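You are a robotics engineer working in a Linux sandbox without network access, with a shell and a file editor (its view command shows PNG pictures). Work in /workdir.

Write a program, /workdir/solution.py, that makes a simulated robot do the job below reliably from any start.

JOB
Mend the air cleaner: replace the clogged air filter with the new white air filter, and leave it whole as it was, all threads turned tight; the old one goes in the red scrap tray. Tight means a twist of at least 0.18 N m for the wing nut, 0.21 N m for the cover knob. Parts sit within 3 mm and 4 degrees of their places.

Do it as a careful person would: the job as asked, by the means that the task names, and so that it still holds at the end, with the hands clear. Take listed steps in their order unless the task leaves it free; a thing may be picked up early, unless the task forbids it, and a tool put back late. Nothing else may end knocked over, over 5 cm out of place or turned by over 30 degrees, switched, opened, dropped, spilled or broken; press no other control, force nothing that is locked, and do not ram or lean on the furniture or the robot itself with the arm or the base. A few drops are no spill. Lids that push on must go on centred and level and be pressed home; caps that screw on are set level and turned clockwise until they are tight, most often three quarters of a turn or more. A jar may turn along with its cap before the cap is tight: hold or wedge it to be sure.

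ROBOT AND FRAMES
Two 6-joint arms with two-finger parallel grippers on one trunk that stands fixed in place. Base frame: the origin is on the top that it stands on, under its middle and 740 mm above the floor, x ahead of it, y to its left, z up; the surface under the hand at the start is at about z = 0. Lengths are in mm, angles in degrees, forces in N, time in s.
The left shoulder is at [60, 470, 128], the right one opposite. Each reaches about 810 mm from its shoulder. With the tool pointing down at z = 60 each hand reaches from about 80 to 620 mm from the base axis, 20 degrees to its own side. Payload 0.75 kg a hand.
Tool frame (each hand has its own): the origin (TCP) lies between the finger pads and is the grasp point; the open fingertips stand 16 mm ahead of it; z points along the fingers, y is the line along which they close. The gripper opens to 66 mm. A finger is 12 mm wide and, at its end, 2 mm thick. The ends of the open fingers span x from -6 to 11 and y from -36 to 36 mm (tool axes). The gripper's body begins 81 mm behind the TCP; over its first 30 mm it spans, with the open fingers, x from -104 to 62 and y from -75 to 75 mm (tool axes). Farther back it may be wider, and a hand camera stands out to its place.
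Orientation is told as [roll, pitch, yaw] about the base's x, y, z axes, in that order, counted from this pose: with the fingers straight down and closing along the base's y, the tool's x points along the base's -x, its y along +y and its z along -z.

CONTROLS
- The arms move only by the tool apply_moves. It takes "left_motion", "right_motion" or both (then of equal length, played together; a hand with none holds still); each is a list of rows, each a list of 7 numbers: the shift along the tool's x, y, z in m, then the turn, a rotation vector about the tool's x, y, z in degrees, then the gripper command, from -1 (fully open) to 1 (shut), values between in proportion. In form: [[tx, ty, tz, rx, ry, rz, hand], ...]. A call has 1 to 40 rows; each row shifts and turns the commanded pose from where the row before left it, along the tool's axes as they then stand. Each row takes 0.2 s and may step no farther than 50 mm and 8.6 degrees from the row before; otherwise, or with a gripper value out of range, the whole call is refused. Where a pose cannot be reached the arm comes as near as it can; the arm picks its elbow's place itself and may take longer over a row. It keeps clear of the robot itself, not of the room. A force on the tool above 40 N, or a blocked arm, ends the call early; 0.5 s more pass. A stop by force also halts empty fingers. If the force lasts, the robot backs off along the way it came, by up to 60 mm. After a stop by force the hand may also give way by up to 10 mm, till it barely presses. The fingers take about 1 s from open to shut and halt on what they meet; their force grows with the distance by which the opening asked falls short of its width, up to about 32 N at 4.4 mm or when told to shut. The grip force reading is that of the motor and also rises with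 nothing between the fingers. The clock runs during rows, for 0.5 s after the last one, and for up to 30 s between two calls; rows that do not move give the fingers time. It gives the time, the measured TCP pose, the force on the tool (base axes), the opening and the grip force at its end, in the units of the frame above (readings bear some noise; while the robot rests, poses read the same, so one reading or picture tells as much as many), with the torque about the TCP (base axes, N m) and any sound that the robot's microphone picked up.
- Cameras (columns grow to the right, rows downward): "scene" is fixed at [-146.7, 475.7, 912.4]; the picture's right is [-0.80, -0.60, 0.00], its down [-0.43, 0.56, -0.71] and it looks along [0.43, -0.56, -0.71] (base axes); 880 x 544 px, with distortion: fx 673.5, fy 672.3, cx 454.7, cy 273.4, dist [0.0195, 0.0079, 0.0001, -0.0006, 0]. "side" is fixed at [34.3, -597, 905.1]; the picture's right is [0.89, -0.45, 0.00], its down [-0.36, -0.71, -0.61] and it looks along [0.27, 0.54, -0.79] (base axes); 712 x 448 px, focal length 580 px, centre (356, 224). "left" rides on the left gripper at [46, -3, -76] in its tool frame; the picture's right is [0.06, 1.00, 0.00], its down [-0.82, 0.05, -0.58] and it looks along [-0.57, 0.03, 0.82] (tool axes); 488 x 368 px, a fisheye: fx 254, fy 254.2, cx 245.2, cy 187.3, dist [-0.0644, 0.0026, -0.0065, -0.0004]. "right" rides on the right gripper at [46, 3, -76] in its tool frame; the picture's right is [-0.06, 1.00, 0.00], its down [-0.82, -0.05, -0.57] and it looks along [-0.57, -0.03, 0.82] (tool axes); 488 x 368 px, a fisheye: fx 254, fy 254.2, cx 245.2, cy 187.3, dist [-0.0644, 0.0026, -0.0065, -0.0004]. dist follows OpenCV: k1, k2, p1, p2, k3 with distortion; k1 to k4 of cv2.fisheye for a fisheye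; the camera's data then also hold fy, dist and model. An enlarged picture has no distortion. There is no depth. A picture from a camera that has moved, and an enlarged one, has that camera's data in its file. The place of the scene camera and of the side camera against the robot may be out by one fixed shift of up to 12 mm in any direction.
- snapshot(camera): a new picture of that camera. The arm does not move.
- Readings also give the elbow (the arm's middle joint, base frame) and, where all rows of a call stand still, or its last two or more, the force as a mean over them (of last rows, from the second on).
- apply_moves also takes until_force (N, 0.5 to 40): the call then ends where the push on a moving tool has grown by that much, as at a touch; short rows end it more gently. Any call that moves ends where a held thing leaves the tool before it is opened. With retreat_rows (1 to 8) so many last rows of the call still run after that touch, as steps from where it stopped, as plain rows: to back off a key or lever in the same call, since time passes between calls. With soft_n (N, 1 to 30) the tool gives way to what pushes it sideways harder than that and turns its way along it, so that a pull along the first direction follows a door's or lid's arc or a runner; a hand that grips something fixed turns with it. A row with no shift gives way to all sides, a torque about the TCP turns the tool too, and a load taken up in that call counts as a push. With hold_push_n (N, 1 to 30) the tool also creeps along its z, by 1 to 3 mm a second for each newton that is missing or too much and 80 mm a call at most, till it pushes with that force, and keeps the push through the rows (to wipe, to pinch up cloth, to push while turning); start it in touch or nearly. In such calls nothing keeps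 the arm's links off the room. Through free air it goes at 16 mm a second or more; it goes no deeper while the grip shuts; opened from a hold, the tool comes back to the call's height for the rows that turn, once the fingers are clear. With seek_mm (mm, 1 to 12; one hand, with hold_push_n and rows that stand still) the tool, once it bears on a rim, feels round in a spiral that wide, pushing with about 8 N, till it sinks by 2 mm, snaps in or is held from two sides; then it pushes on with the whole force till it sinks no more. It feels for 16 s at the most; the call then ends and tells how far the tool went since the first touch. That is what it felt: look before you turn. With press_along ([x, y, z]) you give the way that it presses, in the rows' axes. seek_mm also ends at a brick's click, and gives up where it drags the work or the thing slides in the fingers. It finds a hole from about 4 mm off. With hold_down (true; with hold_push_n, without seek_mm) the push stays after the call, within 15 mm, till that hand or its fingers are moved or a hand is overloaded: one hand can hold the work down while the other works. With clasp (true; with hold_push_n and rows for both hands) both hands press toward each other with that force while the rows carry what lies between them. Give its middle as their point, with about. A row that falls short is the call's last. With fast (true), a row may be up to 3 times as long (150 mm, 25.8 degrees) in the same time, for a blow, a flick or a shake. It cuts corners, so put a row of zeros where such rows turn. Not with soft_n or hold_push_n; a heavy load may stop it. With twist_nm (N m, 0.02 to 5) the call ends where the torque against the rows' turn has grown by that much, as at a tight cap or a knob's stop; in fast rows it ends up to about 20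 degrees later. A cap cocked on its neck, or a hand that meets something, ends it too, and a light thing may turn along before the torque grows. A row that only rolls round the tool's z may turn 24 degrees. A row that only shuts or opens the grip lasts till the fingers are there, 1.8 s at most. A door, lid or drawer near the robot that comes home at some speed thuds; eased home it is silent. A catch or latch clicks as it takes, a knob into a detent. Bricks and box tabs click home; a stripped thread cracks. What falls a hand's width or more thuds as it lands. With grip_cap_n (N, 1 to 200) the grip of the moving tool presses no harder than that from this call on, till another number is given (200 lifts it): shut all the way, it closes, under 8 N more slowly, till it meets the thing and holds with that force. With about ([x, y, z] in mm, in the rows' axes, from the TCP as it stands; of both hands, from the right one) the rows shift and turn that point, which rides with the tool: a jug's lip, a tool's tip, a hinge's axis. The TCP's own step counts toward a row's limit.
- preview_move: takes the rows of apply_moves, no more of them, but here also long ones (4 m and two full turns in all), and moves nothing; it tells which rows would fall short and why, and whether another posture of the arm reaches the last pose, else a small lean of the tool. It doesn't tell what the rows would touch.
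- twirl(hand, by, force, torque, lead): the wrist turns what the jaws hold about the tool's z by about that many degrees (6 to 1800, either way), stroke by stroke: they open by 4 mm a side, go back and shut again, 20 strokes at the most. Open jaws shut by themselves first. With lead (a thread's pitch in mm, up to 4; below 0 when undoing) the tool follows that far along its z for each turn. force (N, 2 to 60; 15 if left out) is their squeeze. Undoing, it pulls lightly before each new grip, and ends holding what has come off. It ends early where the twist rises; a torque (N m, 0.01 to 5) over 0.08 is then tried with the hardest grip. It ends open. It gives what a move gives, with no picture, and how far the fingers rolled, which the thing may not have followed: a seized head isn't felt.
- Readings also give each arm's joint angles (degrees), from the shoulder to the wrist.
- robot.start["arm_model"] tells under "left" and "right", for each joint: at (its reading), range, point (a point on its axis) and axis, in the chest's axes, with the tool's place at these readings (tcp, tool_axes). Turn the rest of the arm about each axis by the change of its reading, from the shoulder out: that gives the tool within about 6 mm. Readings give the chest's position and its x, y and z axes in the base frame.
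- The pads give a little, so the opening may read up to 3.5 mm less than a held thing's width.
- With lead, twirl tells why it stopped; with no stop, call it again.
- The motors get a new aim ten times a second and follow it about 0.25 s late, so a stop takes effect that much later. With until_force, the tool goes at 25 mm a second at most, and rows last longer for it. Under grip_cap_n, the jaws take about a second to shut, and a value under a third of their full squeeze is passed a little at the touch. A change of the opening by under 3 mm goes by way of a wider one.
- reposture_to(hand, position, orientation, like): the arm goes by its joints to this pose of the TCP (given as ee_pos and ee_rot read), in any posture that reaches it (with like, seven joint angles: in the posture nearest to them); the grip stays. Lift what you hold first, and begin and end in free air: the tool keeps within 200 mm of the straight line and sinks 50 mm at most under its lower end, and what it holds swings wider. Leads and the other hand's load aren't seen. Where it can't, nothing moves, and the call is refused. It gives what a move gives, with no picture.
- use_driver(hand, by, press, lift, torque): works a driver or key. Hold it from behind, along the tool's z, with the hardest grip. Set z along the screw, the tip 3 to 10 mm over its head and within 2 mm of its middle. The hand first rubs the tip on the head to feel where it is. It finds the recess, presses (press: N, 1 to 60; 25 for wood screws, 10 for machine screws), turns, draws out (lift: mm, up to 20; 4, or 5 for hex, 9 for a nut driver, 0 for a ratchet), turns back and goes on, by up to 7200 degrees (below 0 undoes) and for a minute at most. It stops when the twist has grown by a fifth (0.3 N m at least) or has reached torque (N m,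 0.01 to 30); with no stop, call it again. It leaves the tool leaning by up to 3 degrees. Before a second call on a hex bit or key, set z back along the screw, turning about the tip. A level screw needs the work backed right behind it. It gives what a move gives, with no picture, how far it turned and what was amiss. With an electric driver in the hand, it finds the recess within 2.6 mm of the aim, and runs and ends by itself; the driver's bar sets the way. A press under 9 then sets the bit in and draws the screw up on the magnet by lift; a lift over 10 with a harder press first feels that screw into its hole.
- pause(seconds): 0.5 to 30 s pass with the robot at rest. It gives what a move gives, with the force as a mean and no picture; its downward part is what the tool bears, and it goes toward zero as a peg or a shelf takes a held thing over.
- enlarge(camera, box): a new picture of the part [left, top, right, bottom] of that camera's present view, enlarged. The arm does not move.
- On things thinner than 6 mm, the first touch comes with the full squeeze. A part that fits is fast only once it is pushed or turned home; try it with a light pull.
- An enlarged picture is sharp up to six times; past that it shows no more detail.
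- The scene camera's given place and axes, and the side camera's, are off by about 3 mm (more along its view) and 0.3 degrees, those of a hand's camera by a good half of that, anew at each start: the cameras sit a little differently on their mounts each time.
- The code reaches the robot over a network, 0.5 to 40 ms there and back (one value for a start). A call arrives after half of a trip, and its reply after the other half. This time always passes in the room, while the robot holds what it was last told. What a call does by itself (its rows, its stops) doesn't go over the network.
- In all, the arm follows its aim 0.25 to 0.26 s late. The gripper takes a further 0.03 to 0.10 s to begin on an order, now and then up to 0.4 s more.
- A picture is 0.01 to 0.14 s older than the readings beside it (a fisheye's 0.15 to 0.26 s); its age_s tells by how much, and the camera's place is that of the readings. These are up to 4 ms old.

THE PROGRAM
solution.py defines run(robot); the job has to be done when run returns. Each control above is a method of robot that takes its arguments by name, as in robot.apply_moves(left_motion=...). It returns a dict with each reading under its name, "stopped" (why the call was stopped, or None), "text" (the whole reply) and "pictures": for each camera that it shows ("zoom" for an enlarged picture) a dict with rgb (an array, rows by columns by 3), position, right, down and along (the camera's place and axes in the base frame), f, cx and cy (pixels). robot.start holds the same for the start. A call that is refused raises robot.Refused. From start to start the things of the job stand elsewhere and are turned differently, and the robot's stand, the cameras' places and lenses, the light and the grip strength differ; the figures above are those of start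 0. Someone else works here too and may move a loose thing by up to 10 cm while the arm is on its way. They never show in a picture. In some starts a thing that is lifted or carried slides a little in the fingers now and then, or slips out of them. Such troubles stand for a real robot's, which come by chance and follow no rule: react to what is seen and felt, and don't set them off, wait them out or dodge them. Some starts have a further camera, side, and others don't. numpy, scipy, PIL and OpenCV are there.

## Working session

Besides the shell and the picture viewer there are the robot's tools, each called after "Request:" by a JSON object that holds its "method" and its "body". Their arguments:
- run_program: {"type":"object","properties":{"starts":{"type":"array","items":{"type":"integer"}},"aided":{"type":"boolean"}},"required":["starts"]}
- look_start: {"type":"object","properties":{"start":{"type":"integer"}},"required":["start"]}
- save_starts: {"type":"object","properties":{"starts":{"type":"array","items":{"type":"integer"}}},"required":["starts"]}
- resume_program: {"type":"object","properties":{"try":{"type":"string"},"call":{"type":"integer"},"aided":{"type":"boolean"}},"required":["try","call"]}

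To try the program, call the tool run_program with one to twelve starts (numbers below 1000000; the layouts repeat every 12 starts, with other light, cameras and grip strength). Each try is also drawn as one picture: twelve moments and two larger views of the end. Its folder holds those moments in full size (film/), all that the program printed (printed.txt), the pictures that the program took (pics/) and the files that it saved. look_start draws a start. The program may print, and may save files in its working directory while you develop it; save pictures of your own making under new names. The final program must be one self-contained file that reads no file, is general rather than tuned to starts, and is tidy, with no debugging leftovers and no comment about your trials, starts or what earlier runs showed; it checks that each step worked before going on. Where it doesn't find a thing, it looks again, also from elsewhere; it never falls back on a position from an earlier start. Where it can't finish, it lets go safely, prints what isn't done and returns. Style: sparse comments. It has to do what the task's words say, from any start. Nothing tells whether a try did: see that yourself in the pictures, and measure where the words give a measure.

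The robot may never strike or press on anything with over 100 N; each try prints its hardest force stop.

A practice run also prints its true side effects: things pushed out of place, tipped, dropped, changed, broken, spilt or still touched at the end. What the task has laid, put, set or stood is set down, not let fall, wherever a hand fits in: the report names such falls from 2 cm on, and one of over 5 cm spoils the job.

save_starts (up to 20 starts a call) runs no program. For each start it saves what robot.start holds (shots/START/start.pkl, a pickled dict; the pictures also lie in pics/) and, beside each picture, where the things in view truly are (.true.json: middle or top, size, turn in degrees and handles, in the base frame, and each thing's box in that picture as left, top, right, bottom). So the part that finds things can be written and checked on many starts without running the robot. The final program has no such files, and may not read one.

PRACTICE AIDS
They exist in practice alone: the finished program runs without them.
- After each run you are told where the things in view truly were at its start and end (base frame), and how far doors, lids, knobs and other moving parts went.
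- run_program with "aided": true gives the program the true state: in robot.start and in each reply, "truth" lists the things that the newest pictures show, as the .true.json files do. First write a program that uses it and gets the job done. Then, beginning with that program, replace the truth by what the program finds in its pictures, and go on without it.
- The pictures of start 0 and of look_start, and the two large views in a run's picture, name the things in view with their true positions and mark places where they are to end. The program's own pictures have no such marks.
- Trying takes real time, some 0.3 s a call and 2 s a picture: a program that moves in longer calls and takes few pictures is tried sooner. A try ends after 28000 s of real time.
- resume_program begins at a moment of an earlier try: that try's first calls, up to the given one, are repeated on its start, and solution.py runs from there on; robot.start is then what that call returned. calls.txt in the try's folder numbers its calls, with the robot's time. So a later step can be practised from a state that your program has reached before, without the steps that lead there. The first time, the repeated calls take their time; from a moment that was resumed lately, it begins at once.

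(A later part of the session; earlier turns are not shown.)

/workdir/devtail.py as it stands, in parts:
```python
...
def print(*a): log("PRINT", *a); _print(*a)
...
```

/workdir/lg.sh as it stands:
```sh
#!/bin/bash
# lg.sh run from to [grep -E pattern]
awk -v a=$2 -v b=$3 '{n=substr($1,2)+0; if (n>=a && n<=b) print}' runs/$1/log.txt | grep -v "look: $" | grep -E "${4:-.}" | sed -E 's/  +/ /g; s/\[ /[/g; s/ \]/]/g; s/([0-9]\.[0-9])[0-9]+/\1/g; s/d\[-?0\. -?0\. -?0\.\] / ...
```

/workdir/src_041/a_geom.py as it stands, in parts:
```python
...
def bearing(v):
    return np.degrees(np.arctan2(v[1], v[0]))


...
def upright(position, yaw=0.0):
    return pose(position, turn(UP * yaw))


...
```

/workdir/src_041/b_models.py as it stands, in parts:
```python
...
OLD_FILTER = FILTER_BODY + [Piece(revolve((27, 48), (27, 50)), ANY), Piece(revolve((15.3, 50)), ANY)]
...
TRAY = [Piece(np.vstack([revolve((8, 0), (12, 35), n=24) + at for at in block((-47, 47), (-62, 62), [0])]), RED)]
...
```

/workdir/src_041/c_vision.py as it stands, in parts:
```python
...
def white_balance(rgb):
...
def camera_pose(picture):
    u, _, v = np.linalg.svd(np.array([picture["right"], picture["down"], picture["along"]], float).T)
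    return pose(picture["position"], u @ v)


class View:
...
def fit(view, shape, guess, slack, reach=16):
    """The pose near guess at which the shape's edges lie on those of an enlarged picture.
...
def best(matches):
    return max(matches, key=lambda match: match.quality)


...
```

Request:
{"method": "run_program", "body": {"starts": [204,205,206,207,208,209,210,211,212,213,214,215]}}

```text
start 204: the program ran to its end; ended at 1175 s after 828 calls; force stops 0; side effects: none; picture: runs/042_start204/film.png
truly, at the start (base frame, mm): white air filter middle [373.0, -188.0, 25.0], turned 41.0 degrees; air cleaner cover middle [260.0, -280.0, 116.0], turned -90.0 degrees; cover knob middle [260.0, -280.0, 170.0], turned -90.0 degrees; red scrap tray top [280.0, 100.0, 4.0], turned -90.0 degrees; beige paver middle [520.0, -530.0, 12.0], turned -82.0 degrees
truly, at the end (base frame, mm): white air filter middle [260.0, -280.0, 97.0], turned 86.0 degrees; air cleaner cover middle [261.0, -280.0, 116.0], turned -91.0 degrees; cover knob middle [260.0, -280.0, 170.0], turned 43.0 degrees; clogged air filter middle [283.0, 102.0, 29.0], turned -58.0 degrees; red scrap tray top [280.0, 100.0, 4.0], turned -90.0 degrees; beige paver middle [520.0, -530.0, 12.0], turned -82.0 degrees
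new filter: 0.8 mm off its seat
filter plate: 0.7 mm off its seat
wing nut: 0.3 mm off its seat, tight at 0.42 N m
cover: 0.9 mm off its seat
cover knob: 1.1 mm off its seat, tight at 0.43 N m

start 205: the program ran to its end; ended at 1430 s after 979 calls; force stops 0; side effects: none; picture: runs/042_start205/film.png
truly, at the start (base frame, mm): white air filter middle [145.0, 151.0, 25.0], turned 64.0 degrees; air cleaner cover middle [160.0, -80.0, 116.0], turned -90.0 degrees; cover knob middle [160.0, -80.0, 170.0], turned -90.0 degrees; red scrap tray top [180.0, 300.0, 4.0], turned -90.0 degrees; leaflet middle [396.0, 327.0, 133.0], turned -99.0 degrees; beige paver middle [420.0, -330.0, 12.0], turned -82.0 degrees; red scrap tray middle [180.0, 300.0, 18.0], turned -90.0 degrees
truly, at the end (base frame, mm): white air filter middle [160.0, -80.0, 97.0], turned -115.0 degrees; air cleaner cover middle [160.0, -81.0, 116.0], turned -86.0 degrees; cover knob middle [160.0, -80.0, 170.0], turned -14.0 degrees; clogged air filter middle [174.0, 292.0, 29.0], turned -136.0 degrees; red scrap tray top [180.0, 300.0, 4.0], turned -90.0 degrees; leaflet middle [396.0, 327.0, 133.0], turned -99.0 degrees; beige paver middle [420.0, -330.0, 12.0], turned -82.0 degrees; red scrap tray middle [180.0, 300.0, 18.0], turned -90.0 degrees
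new filter: 0.9 mm off its seat
filter plate: 0.8 mm off its seat
wing nut: 0.3 mm off its seat, tight at 0.35 N m
cover: 0.9 mm off its seat
cover knob: 0.9 mm off its seat, tight at 0.41 N m

start 206: the program ran to its end; ended at 1293 s after 857 calls; force stops 0; side effects: none; picture: runs/042_start206/film.png
truly, at the start (base frame, mm): white air filter middle [200.0, -84.0, 25.0], turned 0.0 degrees; air cleaner cover middle [10.0, -130.0, 116.0], turned -90.0 degrees; cover knob middle [10.0, -130.0, 170.0], turned -90.0 degrees; red scrap tray top [30.0, 250.0, 4.0], turned -90.0 degrees; leaflet middle [380.0, 286.0, 133.0], turned -80.0 degrees; beige paver middle [270.0, -380.0, 12.0], turned -82.0 degrees
truly, at the end (base frame, mm): white air filter middle [10.0, -130.0, 97.0], turned 137.0 degrees; air cleaner cover middle [10.0, -131.0, 116.0], turned -91.0 degrees; cover knob middle [10.0, -130.0, 170.0], turned 61.0 degrees; clogged air filter middle [27.0, 247.0, 29.0], turned -152.0 degrees; red scrap tray top [30.0, 250.0, 4.0], turned -90.0 degrees; leaflet middle [380.0, 286.0, 133.0], turned -80.0 degrees; beige paver middle [270.0, -380.0, 12.0], turned -82.0 degrees
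new filter: 0.7 mm off its seat
filter plate: 0.7 mm off its seat
wing nut: 1.1 mm off its seat, tight at 0.38 N m
cover: 1.1 mm off its seat
cover knob: 1.1 mm off its seat, tight at 0.40 N m

start 207: the program ran to its end; ended at 1339 s after 898 calls; force stops 0; side effects: none; picture: runs/042_start207/film.png
truly, at the start (base frame, mm): white air filter middle [309.0, 57.0, 25.0], turned 31.0 degrees; air cleaner cover middle [160.0, 20.0, 116.0], turned -90.0 degrees; cover knob middle [160.0, 20.0, 170.0], turned -90.0 degrees; red scrap tray top [231.0, 233.0, 4.0], turned -127.0 degrees; red scrap tray middle [231.0, 233.0, 18.0], turned -127.0 degrees; beige paver middle [420.0, -230.0, 12.0], turned -82.0 degrees; leaflet middle [537.0, 439.0, 133.0], turned -79.0 degrees
truly, at the end (base frame, mm): white air filter middle [160.0, 20.0, 97.0], turned 130.0 degrees; air cleaner cover middle [159.0, 21.0, 116.0], turned -70.0 degrees; cover knob middle [160.0, 20.0, 170.0], turned 64.0 degrees; clogged air filter middle [228.0, 232.0, 29.0], turned -74.0 degrees; red scrap tray top [231.0, 233.0, 4.0], turned -127.0 degrees; leaflet middle [537.0, 439.0, 133.0], turned -79.0 degrees; red scrap tray middle [231.0, 233.0, 18.0], turned -127.0 degrees; beige paver middle [420.0, -230.0, 12.0], turned -82.0 degrees
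new filter: 1.1 mm off its seat
filter plate: 1.2 mm off its seat
wing nut: 0.5 mm off its seat, tight at 0.36 N m
cover: 1.2 mm off its seat
cover knob: 1.0 mm off its seat, tight at 0.38 N m

start 208: the program ran to its end; ended at 1185 s after 841 calls; force stops 0; side effects: none; picture: runs/042_start208/film.png
truly, at the start (base frame, mm): white air filter middle [378.0, -284.0, 25.0], turned -173.0 degrees; air cleaner cover middle [260.0, -280.0, 116.0], turned -90.0 degrees; cover knob middle [260.0, -280.0, 170.0], turned -90.0 degrees; red scrap tray top [280.0, 100.0, 4.0], turned -90.0 degrees; beige paver middle [520.0, -530.0, 12.0], turned -82.0 degrees
truly, at the end (base frame, mm): white air filter middle [260.0, -280.0, 97.0], turned -82.0 degrees; air cleaner cover middle [259.0, -281.0, 116.0], turned -91.0 degrees; cover knob middle [260.0, -280.0, 170.0], turned 59.0 degrees; clogged air filter middle [289.0, 101.0, 29.0], turned -106.0 degrees; red scrap tray top [280.0, 100.0, 4.0], turned -90.0 degrees; beige paver middle [520.0, -530.0, 12.0], turned -82.0 degrees
new filter: 0.9 mm off its seat
filter plate: 1.0 mm off its seat
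wing nut: 0.2 mm off its seat, tight at 0.36 N m
cover: 1.0 mm off its seat
cover knob: 1.1 mm off its seat, tight at 0.39 N m

start 209: the program ran to its end; ended at 1287 s after 868 calls; force stops 0; side effects: none; picture: runs/042_start209/film.png
truly, at the start (base frame, mm): white air filter middle [140.0, -186.0, 25.0], turned -53.0 degrees; air cleaner cover middle [10.0, -180.0, 116.0], turned -90.0 degrees; cover knob middle [10.0, -180.0, 170.0], turned -90.0 degrees; red scrap tray top [30.0, 200.0, 4.0], turned -90.0 degrees; leaflet middle [361.0, 276.0, 133.0], turned -71.0 degrees; beige paver middle [270.0, -430.0, 12.0], turned -82.0 degrees
truly, at the end (base frame, mm): white air filter middle [10.0, -180.0, 97.0], turned 18.0 degrees; air cleaner cover middle [11.0, -181.0, 116.0], turned -87.0 degrees; cover knob middle [10.0, -180.0, 170.0], turned 61.0 degrees; clogged air filter middle [16.0, 200.0, 29.0], turned 107.0 degrees; red scrap tray top [30.0, 200.0, 4.0], turned -90.0 degrees; leaflet middle [361.0, 276.0, 133.0], turned -71.0 degrees; beige paver middle [270.0, -430.0, 12.0], turned -82.0 degrees
new filter: 0.7 mm off its seat
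filter plate: 0.8 mm off its seat
wing nut: 0.6 mm off its seat, tight at 0.43 N m
cover: 1.0 mm off its seat
cover knob: 1.0 mm off its seat, tight at 0.43 N m

start 210: the program ran to its end; ended at 1292 s after 896 calls; force stops 0; side effects: none; picture: runs/042_start210/film.png
truly, at the start (base frame, mm): white air filter middle [365.0, 59.0, 25.0], turned -73.0 degrees; air cleaner cover middle [260.0, 20.0, 116.0], turned -90.0 degrees; cover knob middle [260.0, 20.0, 170.0], turned -90.0 degrees; red scrap tray top [280.0, 400.0, 4.0], turned -90.0 degrees; red scrap tray middle [280.0, 400.0, 18.0], turned -90.0 degrees; leaflet middle [535.0, 420.0, 133.0], turned -84.0 degrees
truly, at the end (base frame, mm): white air filter middle [260.0, 20.0, 97.0], turned -29.0 degrees; air cleaner cover middle [259.0, 21.0, 116.0], turned -92.0 degrees; cover knob middle [260.0, 20.0, 170.0], turned 60.0 degrees; clogged air filter middle [278.0, 409.0, 29.0], turned -55.0 degrees; red scrap tray top [280.0, 400.0, 4.0], turned -90.0 degrees; red scrap tray middle [280.0, 400.0, 18.0], turned -90.0 degrees; leaflet middle [535.0, 420.0, 133.0], turned -84.0 degrees
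new filter: 1.2 mm off its seat
filter plate: 1.3 mm off its seat
wing nut: 0.3 mm off its seat, tight at 0.35 N m
cover: 1.3 mm off its seat
cover knob: 0.9 mm off its seat, tight at 0.44 N m

start 211: the program ran to its end; ended at 1325 s after 907 calls; force stops 0; side effects: none; picture: runs/042_start211/film.png
truly, at the start (base frame, mm): white air filter middle [224.0, 143.0, 25.0], turned -121.0 degrees; air cleaner cover middle [260.0, 20.0, 116.0], turned -90.0 degrees; cover knob middle [260.0, 20.0, 170.0], turned -90.0 degrees; red scrap tray top [280.0, 400.0, 4.0], turned -90.0 degrees; red scrap tray middle [280.0, 400.0, 18.0], turned -90.0 degrees; beige paver middle [520.0, -230.0, 12.0], turned -82.0 degrees
truly, at the end (base frame, mm): white air filter middle [260.0, 20.0, 97.0], turned -180.0 degrees; air cleaner cover middle [261.0, 19.0, 116.0], turned -95.0 degrees; cover knob middle [260.0, 20.0, 170.0], turned 59.0 degrees; clogged air filter middle [294.0, 372.0, 29.0], turned 164.0 degrees; red scrap tray top [280.0, 400.0, 4.0], turned -90.0 degrees; red scrap tray middle [280.0, 400.0, 18.0], turned -90.0 degrees; leaflet middle [652.0, 398.0, 133.0], turned -104.0 degrees
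new filter: 0.9 mm off its seat
filter plate: 1.0 mm off its seat
wing nut: 0.7 mm off its seat, tight at 0.37 N m
cover: 1.1 mm off its seat
cover knob: 1.1 mm off its seat, tight at 0.45 N m

start 212: the program ran to its end; ended at 1263 s after 844 calls; force stops 0; side effects: none; picture: runs/042_start212/film.png
truly, at the start (base frame, mm): white air filter middle [106.0, -31.0, 25.0], turned -89.0 degrees; air cleaner cover middle [60.0, -180.0, 116.0], turned -90.0 degrees; cover knob middle [60.0, -180.0, 170.0], turned -90.0 degrees; red scrap tray top [80.0, 200.0, 4.0], turned -90.0 degrees; beige paver middle [320.0, -430.0, 12.0], turned -82.0 degrees; leaflet middle [325.0, 172.0, 133.0], turned -97.0 degrees
truly, at the end (base frame, mm): white air filter middle [60.0, -180.0, 97.0], turned -172.0 degrees; air cleaner cover middle [60.0, -180.0, 116.0], turned -93.0 degrees; cover knob middle [60.0, -180.0, 170.0], turned 61.0 degrees; clogged air filter middle [69.0, 204.0, 29.0], turned -118.0 degrees; red scrap tray top [80.0, 200.0, 4.0], turned -90.0 degrees; beige paver middle [320.0, -430.0, 12.0], turned -82.0 degrees; leaflet middle [325.0, 172.0, 133.0], turned -97.0 degrees
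new filter: 1.1 mm off its seat
filter plate: 1.0 mm off its seat
wing nut: 0.1 mm off its seat, tight at 0.34 N m
cover: 0.8 mm off its seat
cover knob: 0.8 mm off its seat, tight at 0.43 N m

start 213: the program ran to its end; ended at 1315 s after 932 calls; force stops 0; side effects: none; picture: runs/042_start213/film.png
truly, at the start (base frame, mm): white air filter middle [92.0, -21.0, 25.0], turned -82.0 degrees; air cleaner cover middle [110.0, -180.0, 116.0], turned -90.0 degrees; cover knob middle [110.0, -180.0, 170.0], turned -90.0 degrees; red scrap tray top [130.0, 200.0, 4.0], turned -90.0 degrees; leaflet middle [367.0, 327.0, 133.0], turned -75.0 degrees; beige paver middle [370.0, -430.0, 12.0], turned -82.0 degrees; red scrap tray middle [130.0, 200.0, 18.0], turned -90.0 degrees
truly, at the end (base frame, mm): white air filter middle [110.0, -180.0, 97.0], turned -18.0 degrees; air cleaner cover middle [110.0, -181.0, 116.0], turned -104.0 degrees; cover knob middle [110.0, -180.0, 170.0], turned 1.0 degrees; clogged air filter middle [138.0, 198.0, 29.0], turned 45.0 degrees; red scrap tray top [130.0, 200.0, 4.0], turned -90.0 degrees; leaflet middle [367.0, 327.0, 133.0], turned -75.0 degrees; beige paver middle [370.0, -430.0, 12.0], turned -82.0 degrees
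new filter: 0.9 mm off its seat
filter plate: 0.8 mm off its seat
wing nut: 0.7 mm off its seat, tight at 0.33 N m
cover: 0.8 mm off its seat
cover knob: 0.8 mm off its seat, tight at 0.39 N m

start 214: the program ran to its end; ended at 1227 s after 852 calls; force stops 0; side effects: none; picture: runs/042_start214/film.png
truly, at the start (base frame, mm): white air filter middle [298.0, 228.0, 25.0], turned -70.0 degrees; air cleaner cover middle [260.0, 20.0, 116.0], turned -90.0 degrees; cover knob middle [260.0, 20.0, 170.0], turned -90.0 degrees; red scrap tray top [280.0, 400.0, 4.0], turned -90.0 degrees; red scrap tray middle [280.0, 400.0, 18.0], turned -90.0 degrees; leaflet middle [582.0, 396.0, 133.0], turned -103.0 degrees; beige paver middle [520.0, -230.0, 12.0], turned -82.0 degrees
truly, at the end (base frame, mm): white air filter middle [260.0, 20.0, 97.0], turned 61.0 degrees; air cleaner cover middle [259.0, 20.0, 116.0], turned -90.0 degrees; cover knob middle [260.0, 20.0, 170.0], turned 61.0 degrees; clogged air filter middle [276.0, 398.0, 29.0], turned -44.0 degrees; red scrap tray top [280.0, 400.0, 4.0], turned -90.0 degrees; red scrap tray middle [280.0, 400.0, 18.0], turned -90.0 degrees; leaflet middle [582.0, 396.0, 133.0], turned -103.0 degrees
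new filter: 1.2 mm off its seat
filter plate: 1.1 mm off its seat
wing nut: 0.6 mm off its seat, tight at 0.41 N m
cover: 0.9 mm off its seat
cover knob: 1.1 mm off its seat, tight at 0.44 N m

start 215: the program ran to its end; ended at 1423 s after 1014 calls; force stops 0; side effects: none; picture: runs/042_start215/film.png
truly, at the start (base frame, mm): white air filter middle [367.0, 60.0, 25.0], turned 100.0 degrees; air cleaner cover middle [260.0, -80.0, 116.0], turned -90.0 degrees; cover knob middle [260.0, -80.0, 170.0], turned -90.0 degrees; red scrap tray top [280.0, 300.0, 4.0], turned -90.0 degrees; red scrap tray middle [280.0, 300.0, 18.0], turned -90.0 degrees
truly, at the end (base frame, mm): white air filter middle [260.0, -80.0, 97.0], turned 134.0 degrees; air cleaner cover middle [260.0, -81.0, 116.0], turned -90.0 degrees; cover knob middle [260.0, -80.0, 170.0], turned 48.0 degrees; clogged air filter middle [284.0, 304.0, 29.0], turned -82.0 degrees; red scrap tray top [280.0, 300.0, 4.0], turned -90.0 degrees; red scrap tray middle [280.0, 300.0, 18.0], turned -90.0 degrees; beige paver middle [520.0, -330.0, 12.0], turned -82.0 degrees
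new filter: 0.9 mm off its seat
filter plate: 0.9 mm off its seat
wing nut: 0.1 mm off its seat, tight at 0.36 N m
cover: 0.8 mm off its seat
cover knob: 0.9 mm off its seat, tight at 0.38 N m
```

View /workdir/runs/042_start211/film.png

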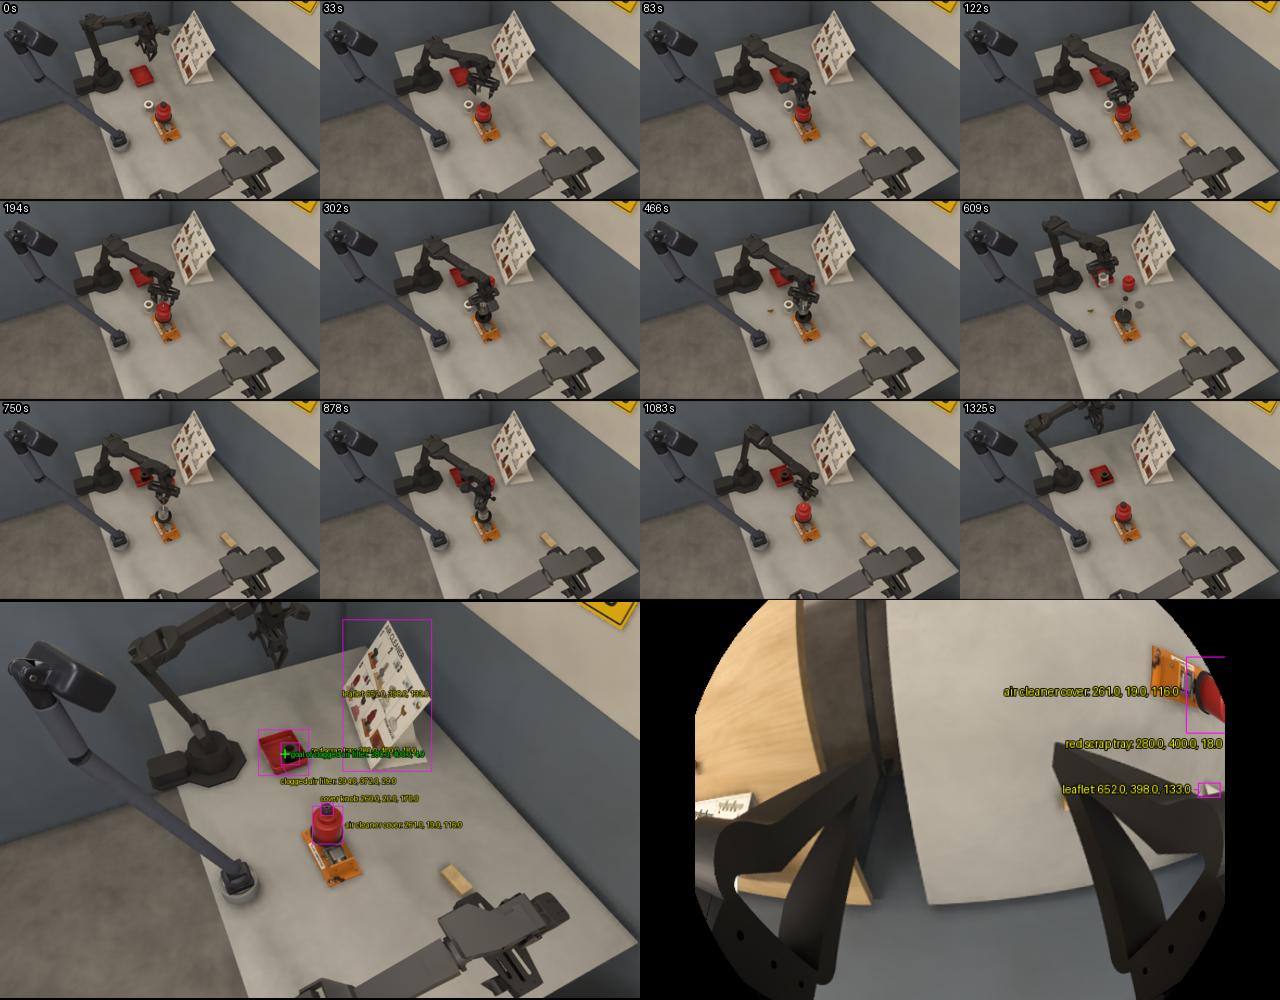

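View /workdir/runs/042_start207/film.png

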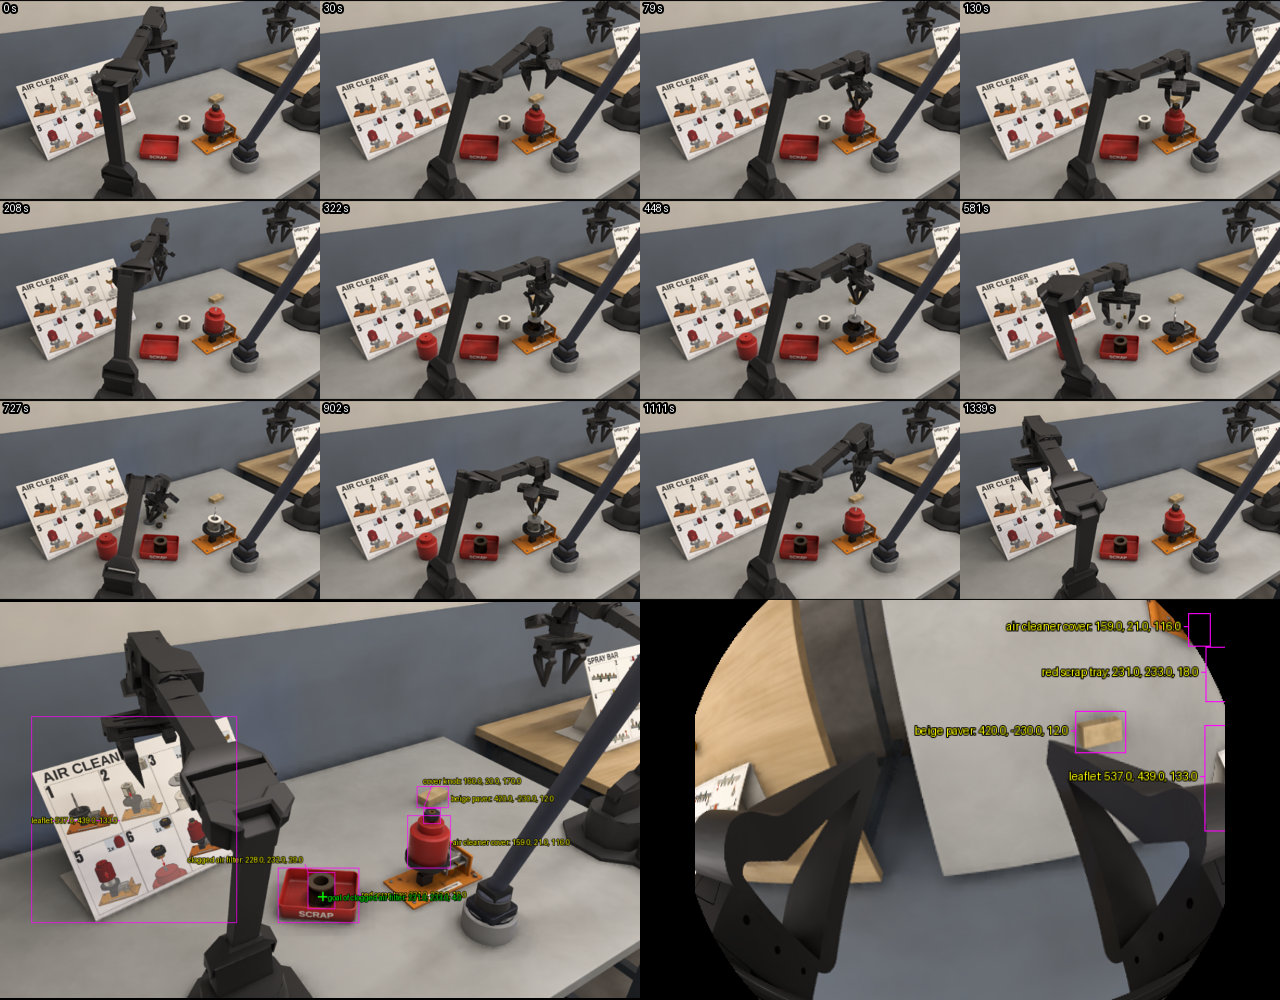

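```bash
cd /workdir; grep -l "Trying again\|Stopped" runs/042_*/printed.txt; grep -hiE "slip|thud|crack|left the tool" runs/042_*/calls.txt | cut -c1-160 | head; ls runs/042_start211 runs/042_start211/film; ls runs/042_start211/pics | tail -8; head -5 runs/042_start211/calls.txt
```

```text
runs/042_start211:
calls.txt
film
film.png
pics
printed.txt
solution.py

runs/042_start211/film:
00_0s.png
01_33s.png
02_83s.png
03_122s.png
04_194s.png
05_302s.png
06_466s.png
07_609s.png
08_750s.png
09_878s.png
10_1083s.png
11_1325s.png
928_zoom.json
928_zoom.png
950_zoom.json
950_zoom.png
957_zoom.json
957_zoom.png
964_zoom.json
964_zoom.png
1 0.3 s snapshot
2 3.6 s enlarge
3 3.7 s snapshot
4 4.3 s enlarge
5 4.4 s snapshot
```

```bash
cd /workdir && awk '$2>500 && $2<640' runs/042_start211/calls.txt | grep -E "enlarge|snapshot" | tr '\n' ';'; ls runs/042_start211/pics | grep png | tr '\n' ' '
```

```text
348 506.6 s enlarge;368 535.4 s enlarge;375 545.6 s enlarge;388 562.7 s enlarge;396 572.8 s enlarge;403 583.5 s enlarge;410 595.2 s enlarge;425 615.1 s enlarge;431 622.5 s enlarge;439 634.9 s enlarge;000_left.png 000_right.png 000_scene.png 000_side.png 001_scene.png 002_zoom.png 003_scene.png 004_zoom.png 005_scene.png 006_zoom.png 013_zoom.png 014_left.png 022_zoom.png 023_left.png 032_zoom.png 033_left.png 041_zoom.png 056_zoom.png 064_zoom.png 072_zoom.png 080_zoom.png 088_zoom.png 095_zoom.png 103_zoom.png 114_zoom.png 122_zoom.png 140_zoom.png 155_zoom.png 178_zoom.png 193_zoom.png 206_zoom.png 218_zoom.png 225_zoom.png 233_zoom.png 245_zoom.png 251_zoom.png 262_zoom.png 273_zoom.png 282_zoom.png 289_zoom.png 299_zoom.png 306_zoom.png 316_zoom.png 328_zoom.png 344_zoom.png 357_zoom.png 378_zoom.png 392_zoom.png 413_zoom.png 421_zoom.png 434_zoom.png 442_zoom.png 450_zoom.png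 457_zoom.png 473_zoom.png 479_zoom.png 487_zoom.png 497_zoom.png 504_zoom.png 512_zoom.png 529_zoom.png 533_zoom.png 540_zoom.png 547_zoom.png 562_zoom.png 570_zoom.png 579_zoom.png 584_zoom.png 591_zoom.png 603_zoom.png 617_zoom.png 629_zoom.png 639_zoom.png 651_zoom.png 664_zoom.png 676_zoom.png 689_zoom.png 703_zoom.png 716_zoom.png 740_zoom.png 748_zoom.png 763_zoom.png 771_zoom.png 779_zoom.png 788_zoom.png 795_zoom.png 802_zoom.png 817_zoom.png 825_zoom.png 832_zoom.png 840_zoom.png 847_zoom.png 853_zoom.png 866_zoom.png 874_zoom.png 886_zoom.png 897_zoom.png 908_zoom.png 917_zoom.png 928_zoom.png 950_zoom.png 957_zoom.png 964_zoom.png 
```

```bash
cd /workdir && python3 - <<'E'
from PIL import Image, ImageDraw
ids=[413,421,434,442,450,457,950,957,964]
W=420
m=Image.new('RGB',(W*3,W*3))
for k,i in enumerate(ids):
    im=Image.open(f'runs/042_start211/pics/{i:03d}_zoom.png').convert('RGB').resize((W,W))
    ImageDraw.Draw(im).text((5,5),str(i),fill=(255,255,0))
    m.paste(im,(W*(k%3),W*(k//3)))
m.save('pics/m211.png')
E
```

```text
(no output)
```

View /workdir/pics/m211.png

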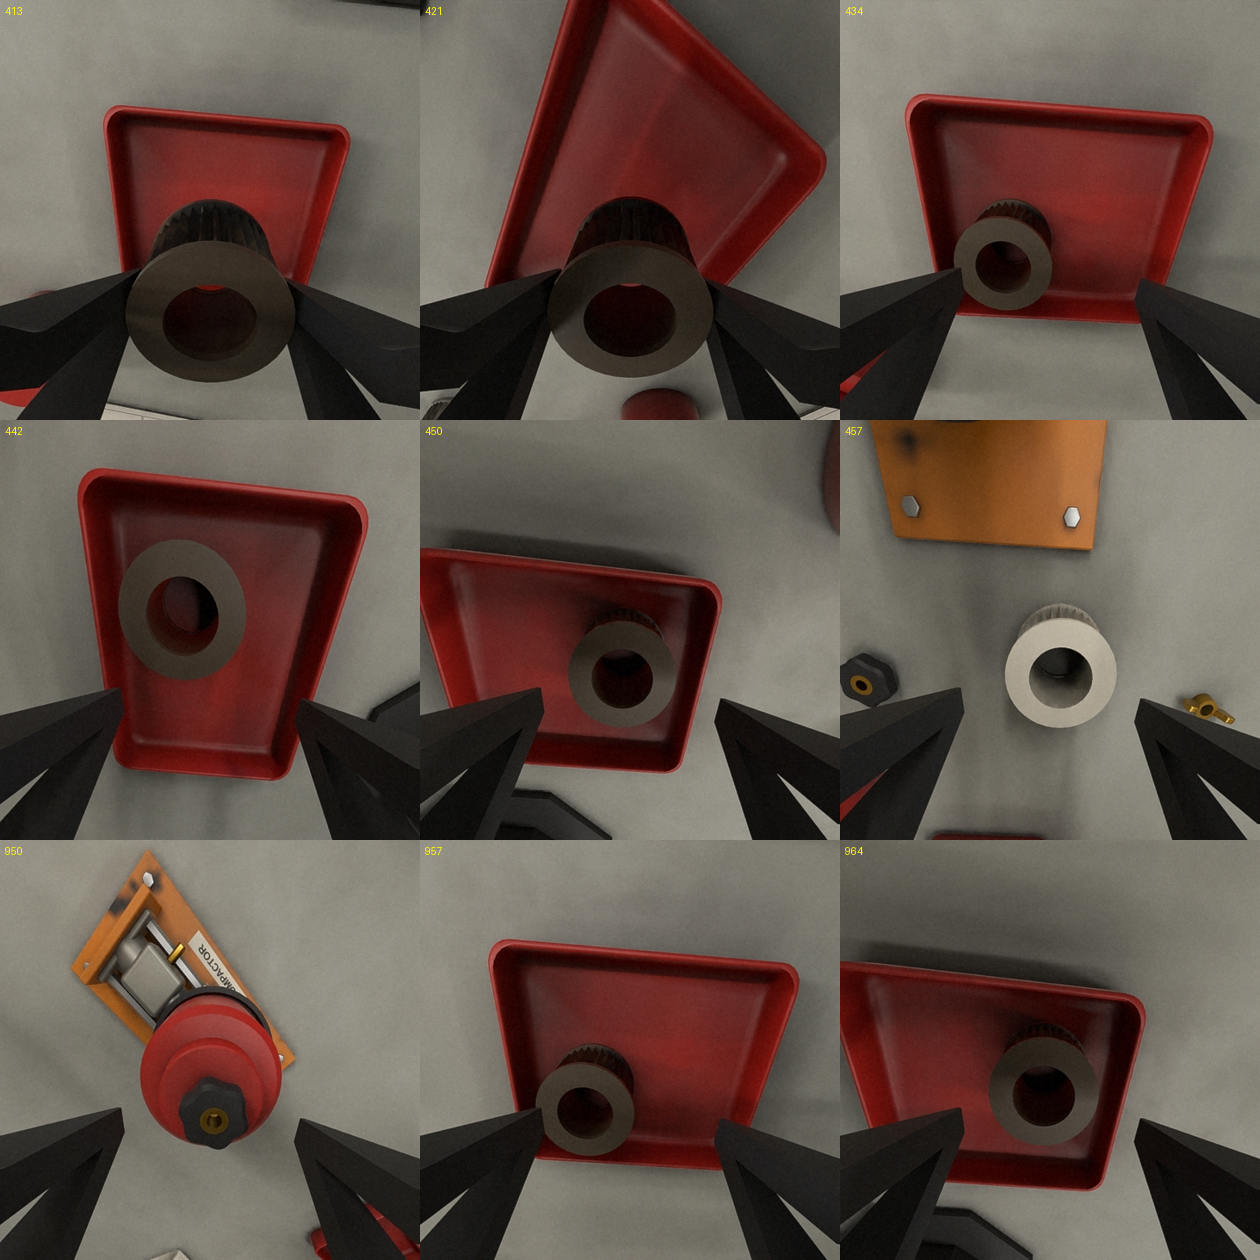

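```bash
cd /workdir && cat > t54.py <<'E'
import json, numpy as np, cv2
from PIL import Image
exec(''.join(open(f'src/{f}.py').read() for f in ('a_geom','b_models','c_vision')))
np.set_printoptions(precision=1, suppress=True)
R='runs/042_start211/pics/'
def load(i):
    d=json.load(open(f'{R}{i:03d}_zoom.json')); d['rgb']=np.array(Image.open(f'{R}{i:03d}_zoom.png').convert('RGB')); return d
print({k:v for k,v in load(421).items() if k!='rgb'})
out=[]
for i in (413,421,434,442,450):
    p=load(i); v=View(p,white_balance(p['rgb']),camera_pose(p))
    ms=[fit(v,TRAY,upright((280+x,400+y,0),-90),(8,8,4,2,2,10),20) for x in (-30,0,30) for y in (-30,0,30)]
    ms.sort(key=lambda m:-m.quality)
    print(i,'cam',v.frame[:3,3],'tray',[(m.frame[:3,3].round(0).tolist(),round(bearing(m.frame[:3,0])),round(m.quality,2)) for m in ms[:3]])
    zs=(70,110,130) if i==413 else (40,50,60) if i==421 else (4,)
    fs=[fit(v,OLD_FILTER,upright((280+x,400+y,z)),(8,8,8,2,2,10),20) for x in range(-30,31,15) for y in range(-30,31,15) for z in zs]
    f=best(fs); print('    filter',f.frame[:3,3],round(f.quality,2),'rel. to tray',f.frame[:3,3]-ms[0].frame[:3,3])
E
python3 t54.py
```

```text
{'position': [254.0, 440.4, 171.9], 'right': [0.8718, 0.4896, 0.0175], 'down': [0.382, -0.7016, 0.6015], 'along': [0.3068, -0.5177, -0.7987], 'f': 319.2, 'cx': 244.3, 'cy': 381.5, 'age_s': 0.187}
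413 cam [231.4 390.  235.2] tray [([305.0, 390.0, 3.0], -91, np.float64(0.4)), ([305.0, 419.0, -0.0], -91, np.float64(0.4)), ([263.0, 420.0, -1.0], -91, np.float64(0.22))]
    filter [280.8 395.3 112.8] 0.86 rel. to tray [-24.2   5.7 109.5]
421 cam [254.  440.4 171.9] tray [([309.0, 426.0, 0.0], -91, np.float64(0.32)), ([309.0, 406.0, 1.0], -91, np.float64(0.27)), ([308.0, 380.0, 0.0], -91, np.float64(0.16))]
    filter [281.4 396.6  48.6] 0.85 rel. to tray [-27.6 -29.8  48.2]
434 cam [234.5 394.9 196.6] tray [([306.0, 417.0, 1.0], -91, np.float64(0.38)), ([267.0, 419.0, 1.0], -91, np.float64(0.34)), ([306.0, 401.0, -2.0], -91, np.float64(0.31))]
    filter [296.7 375.7   2.5] 0.9 rel. to tray [ -9.3 -41.8   1.2]
442 cam [280.3 352.3 178.8] tray [([254.0, 391.0, 3.0], -91, np.float64(0.33)), ([310.0, 423.0, -3.0], -90, np.float64(0.31)), ([263.0, 369.0, 1.0], -91, np.float64(0.3))]
    filter [293.1 377.7   2.4] 1.0 rel. to tray [ 39.4 -13.2  -0.6]
450 cam [341.4 372.7 185.2] tray [([292.0, 387.0, -1.0], -91, np.float64(0.34)), ([319.0, 387.0, -1.0], -91, np.float64(0.32)), ([255.0, 388.0, 1.0], -91, np.float64(0.18))]
    filter [290.4 374.5   2.7] 0.96 rel. to tray [ -1.3 -12.7   3.4]
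```

```bash
cd /workdir && sed -i 's/upright((280+x,400+y,0),-90)/upright((280+x,400+y,0),0)/' t54.py && python3 t54.py | tail -10; awk '$1>=394 && $1<=404' runs/042_start211/calls.txt
```

```text
413 cam [231.4 390.  235.2] tray [([282.0, 404.0, 1.0], -1, np.float64(0.74)), ([290.0, 404.0, 1.0], -1, np.float64(0.62)), ([263.0, 405.0, 1.0], -1, np.float64(0.36))]
    filter [280.8 395.3 112.8] 0.86 rel. to tray [ -0.8  -9.  112.1]
421 cam [254.  440.4 171.9] tray [([281.0, 401.0, 0.0], -1, np.float64(0.68)), ([281.0, 422.0, 0.0], -1, np.float64(0.53)), ([281.0, 389.0, -0.0], -1, np.float64(0.35))]
    filter [281.4 396.6  48.6] 0.85 rel. to tray [ 0.6 -4.2 48.5]
434 cam [234.5 394.9 196.6] tray [([282.0, 404.0, 0.0], -1, np.float64(0.89)), ([291.0, 403.0, -0.0], -1, np.float64(0.54)), ([282.0, 386.0, 0.0], -1, np.float64(0.46))]
    filter [296.7 375.7   2.5] 0.9 rel. to tray [ 14.8 -27.9   2.3]
442 cam [280.3 352.3 178.8] tray [([279.0, 405.0, -0.0], -1, np.float64(0.89)), ([279.0, 378.0, -0.0], -1, np.float64(0.53)), ([296.0, 405.0, -1.0], -1, np.float64(0.52))]
    filter [293.1 377.7   2.4] 1.0 rel. to tray [ 13.9 -27.7   2.4]
450 cam [341.4 372.7 185.2] tray [([278.0, 403.0, 0.0], -1, np.float64(0.86)), ([279.0, 432.0, 1.0], -1, np.float64(0.54)), ([279.0, 387.0, 2.0], -1, np.float64(0.43))]
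    filter [290.4 374.5   2.7] 0.96 rel. to tray [ 12.2 -28.2   2.4]
394 571.7 s apply_moves
395 572.8 s pause
396 572.8 s enlarge
397 574.1 s apply_moves
398 577.0 s apply_moves
399 577.8 s apply_moves
400 578.5 s apply_moves
401 582.4 s apply_moves
402 583.5 s pause
403 583.5 s enlarge
404 584.7 s apply_moves
```

```bash
cd /workdir && cat > solution.py <<'E'
def run(robot):
    s = robot.start
    print({k: s[k] for k in ("t", "left_ee_pos", "left_gripper_width", "left_force") if k in s})
    r = robot.snapshot(camera="left")
    print([(t["name"], t.get("centre")) for t in r.get("truth", []) if "clogged" in t["name"]])
E
```

```text
(no output)
```

Request:
{"method": "resume_program", "body": {"try": "042_start211", "call": 400, "aided": true}}

```text
start 211: the program ran to its end; ended at 579 s after 1 calls; force stops 0; side effects: none; picture: runs/043_start211/film.png
truly, at the start (base frame, mm): white air filter middle [224.0, 143.0, 25.0], turned -121.0 degrees; air cleaner cover middle [260.0, 20.0, 116.0], turned -90.0 degrees; cover knob middle [260.0, 20.0, 170.0], turned -90.0 degrees; red scrap tray top [280.0, 400.0, 4.0], turned -90.0 degrees; red scrap tray middle [280.0, 400.0, 18.0], turned -90.0 degrees; beige paver middle [520.0, -230.0, 12.0], turned -82.0 degrees
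truly, at the end (base frame, mm): white air filter middle [224.0, 143.0, 25.0], turned -121.0 degrees; filter plate middle [402.0, 94.0, 7.0], turned -105.0 degrees; air cleaner cover middle [402.0, 246.0, 44.0], turned 61.0 degrees; wing nut middle [121.0, 174.0, 9.0], turned -14.0 degrees; cover knob middle [342.0, 164.0, 11.0], turned 91.0 degrees; clogged air filter middle [294.0, 372.0, 29.0], turned 164.0 degrees; red scrap tray top [280.0, 400.0, 4.0], turned -90.0 degrees; red scrap tray middle [280.0, 400.0, 18.0], turned -90.0 degrees; leaflet middle [652.0, 398.0, 133.0], turned -104.0 degrees; beige paver middle [520.0, -230.0, 12.0], turned -82.0 degrees
{'t': 578.5, 'left_ee_pos': [294.8, 370.6, 188.9], 'left_gripper_width': 66.0, 'left_force': [0.2, -0.1, 3.5]}
[('clogged air filter', [294.0, 372.0, 29.0])]
```

```bash
cd /workdir && cp solution.py probe.py && cp final_042.py solution.py && cmp solution.py runs/042_start211/solution.py && echo restored
```

```text
restored
```

```bash
cd /workdir && awk '$1>=373 && $1<=389' runs/042_start211/calls.txt; W=150 ./lg.sh 041_start165 0 460 | awk '/> set_down/{n++} n==5' | head -24
```

```text
373 544.4 s apply_moves
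374 545.5 s pause
375 545.6 s enlarge
376 547.1 s apply_moves
377 548.7 s apply_moves
378 550.7 s apply_moves
379 551.7 s apply_moves
380 552.6 s apply_moves
381 554.4 s apply_moves
382 555.5 s apply_moves
383 556.6 s apply_moves
384 557.3 s apply_moves
385 558.1 s apply_moves
386 561.6 s apply_moves
387 562.7 s pause
388 562.7 s enlarge
389 563.9 s apply_moves
[345 484] > set_down right 
[346 485] r 2 d[0.8 0.5 -32.3] p[105.6,-177.4,267.7] q6 -6.3 F[-0.1,-3.3,-4.6] T0 w52.9 
[347 487] r 5 r109 p[106.5,-177.5,270.8] q6 102.2 F[-0.3,-3.1,-1.7] T-2 w52.9 
[348 489] r 9 d[-12.0 211.3 6.3] r8 p[207.3,11.3,272.9] q6 102.9 F[-3.4,-10.3,-6.8] T2 w52.9 
[349 490] r 4 d[-7.8 -4.4 94.5] p[213.7,9.7,167.5] q6 102.3 F[4.3,12.8,1.4] T1 w52.9 
[350 495] r 20 d[-3. -3.6 90.3] {'until_force': np.float64(11.0)} p[215.2,9.1,91.7] q6 102.0 F[-0.2,0.2,2.3] T1 w52.9 
[351 496] r 4 d[-0.4 -0.5 14.6] {'until_force': np.float64(11.0)} p[216.1,9.3,75.8] q6 101.8 F[0.2,1.3,2.1] T1 w52.9 
[351 496] feel: False z 76.8 foot 33.3 [224.7 9.6] 
[353 497] look: in hand [-0.0 1.7 43.4] tilt [-0.2 -0.4] yaw -91.9 q93 
[354 499] r 5 d[-0.5 0.0 8.4] r2 p[215.8,9.9,68.0] q6 103.8 F[-0.1,1.5,2.2] T1 w52.9 
[355 501] r 5 d[3.3 -2.2 3.6] p[211.9,9.9,64.1] q6 104.1 F[-0.3,-0.2,2.5] T1 w52.9 
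[355 501] approach: miss [-0.1 0.0 0.3 -0.0 0.1 -0.0] lag [-0.5 -2.4 -2.2 -0.1 1.0 -0.5]
[356 502] r 12 d[-1.2 -0.8 49.9] {'until_force': np.float64(5.0)} p[212.6,10.4,43.1] q6 104.1 F[0.1,0.4,-1.0] T-3 w52.9 STOP7 the force on the tool ch
[357 504] r 7 d[-0.7 -0.5 28.9] {'until_force': np.float64(5.0)} p[212.7,10.5,43.0] q6 104.0 F[2.1,4.8,1.6] T1 w52.9 STOP3 the force on the tool chang
[357 504] feel: True z 44.0 foot 0.5 [221.0 10.6] 
[358 505] r 1 p[212.5,10.0,43.1] q6 104.0 F[-0.2,-3.5,-0.6] T1 w65.9 
[359 506] r 6 d[1.2 0.9 -50.9] p[211.4,6.7,82.1] q6 104.0 F[0.3,2.7,-4.1] T-2 w65.9 
[359 506] > pick_up left clogged filter
[359 506] > sight left clogged filter
[359 506] > retreat right
[360 507] r 3 d[0.8 -2.1 -97.1] p[211.5,6.1,185.4] q6 104.2 F[-1.7,-4.0,-3.9] T0 w65.9 
[361 509] r 5 r-104 p[210.4,6.0,190.1] q6 0.3 F[-1.2,-7.6,-3.3] T1 w65.9 
[362 512] r 15 d[218.0 -392.2 -142.8] r73 p[288.2,-471.7,322.0] q6 -1.7 F[-2.8,0.3,-4.6] T0 w65.9 
[363 513] r 1 d[-1.9 2.5 -6.9] p[290.0,-469.1,329.3] q6 -0.8 F[-4.1,-0.3,-5.1] T4 w65.9 
```

```bash
cd /workdir && cp probe.py solution.py
```

```text
(no output)
```

Request:
{"method": "resume_program", "body": {"try": "042_start211", "call": 381, "aided": true}}

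```text
start 211: the program ran to its end; ended at 554 s after 1 calls; force stops 0; side effects: none; picture: runs/044_start211/film.png
truly, at the start (base frame, mm): white air filter middle [224.0, 143.0, 25.0], turned -121.0 degrees; air cleaner cover middle [260.0, 20.0, 116.0], turned -90.0 degrees; cover knob middle [260.0, 20.0, 170.0], turned -90.0 degrees; red scrap tray top [280.0, 400.0, 4.0], turned -90.0 degrees; red scrap tray middle [280.0, 400.0, 18.0], turned -90.0 degrees; beige paver middle [520.0, -230.0, 12.0], turned -82.0 degrees
truly, at the end (base frame, mm): white air filter middle [224.0, 143.0, 25.0], turned -121.0 degrees; filter plate middle [402.0, 94.0, 7.0], turned -105.0 degrees; air cleaner cover middle [402.0, 246.0, 44.0], turned 61.0 degrees; wing nut middle [121.0, 174.0, 9.0], turned -14.0 degrees; cover knob middle [342.0, 164.0, 11.0], turned 91.0 degrees; clogged air filter middle [278.0, 398.0, 29.0], turned 164.0 degrees; red scrap tray top [280.0, 400.0, 4.0], turned -90.0 degrees; red scrap tray middle [280.0, 400.0, 18.0], turned -90.0 degrees; leaflet middle [652.0, 398.0, 133.0], turned -104.0 degrees; beige paver middle [520.0, -230.0, 12.0], turned -82.0 degrees
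{'t': 554.4, 'left_ee_pos': [275.6, 401.1, 97.9], 'left_gripper_width': 66.0, 'left_force': [-0.4, 0.7, -4.3]}
[('clogged air filter', [278.0, 398.0, 29.0])]
```

```bash
cd /workdir && cp final_042.py solution.py && cmp solution.py runs/042_start211/solution.py && echo restored
```

```text
restored
```

```bash
cd /workdir && cmp solution.py runs/042_start204/solution.py && echo "solution.py is the tried final build"; grep -nE "#" solution.py | cut -c1-150; grep -nE "open\(|pickle|truth|import " solution.py
```

```text
solution.py is the tried final build
28:# ---------------------------------------------------------------- geometry
104:# ---------------------------------------------------------------- models
106:# Colour of a surface against its surroundings, as weights of red, green and blue.
114:# A shape is a list of convex pieces. Later pieces hide earlier ones, and one without colour only hides.
115:# Brass pieces make one body, with no edges between them, and so do red ones.
184:# Toppled parts: where the upright frame comes to lie, and what is seen of them.
196:# ---------------------------------------------------------------- vision
432:# ---------------------------------------------------------------- hands
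439:# Points on the underside of the fingers and of the gripper's body, in the tool's frame.
604:        # After a stop on torque, only the free wrist shows how far the aim has turned.
649:# ---------------------------------------------------------------- the job
655:    hold: float = 0             # height of the TCP above its foot
656:    width: float = 0            # between the fingers
657:    clear: float = OPEN         # opening of the fingers that clears it
658:    period: float = 0           # angle after which it is gripped alike; 0 if round
659:    play: float = 0             # angle by which it may lie turned between the fingers
660:    aside: float = 0            # how far the grip lies off its axis
661:    white: bool = None          # tells the two filters apart
662:    toppled: np.ndarray = None  # where the upright frame has come to lie
689:    others: tuple = ()          # the postures in which a fall may leave it
690:    seat: float = 0             # height of its foot in the cleaner
691:    entry: float = STUD_TIP     # height of its foot when its hole begins to guide it
692:    bore: float = 0             # height of that hole above its foot
694:    thread: float = 0           # how far it rises before its thread lets go
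695:    torque: float = 0           # what the wrist must read when it is tight, friction included
698:    doubts: tuple = ()          # after a fall, postures that are less likely or in which a grip has failed
713:# Below this height a loose thing may be in the way.
715:# The middle of the fingers lies this far from the TCP along the tool's x.
747:    # ---- finding things
811:            # A held part hides much of the cleaner, so the match keeps close to what the empty hand saw.
904:            # Which end of the base is the long one is hard to tell from afar.
909:    # ---- getting about
1012:        # The strip that both hands reach is kept free for passing parts over.
1016:    # ---- handling parts
1188:    # ---- the steps; each goes on from whatever state a mishap has left
7:from collections import namedtuple
8:from contextlib import suppress
9:from dataclasses import dataclass, replace
11:import cv2
12:import numpy as np
13:from scipy.ndimage import gaussian_filter1d
14:from scipy.spatial.transform import Rotation
```

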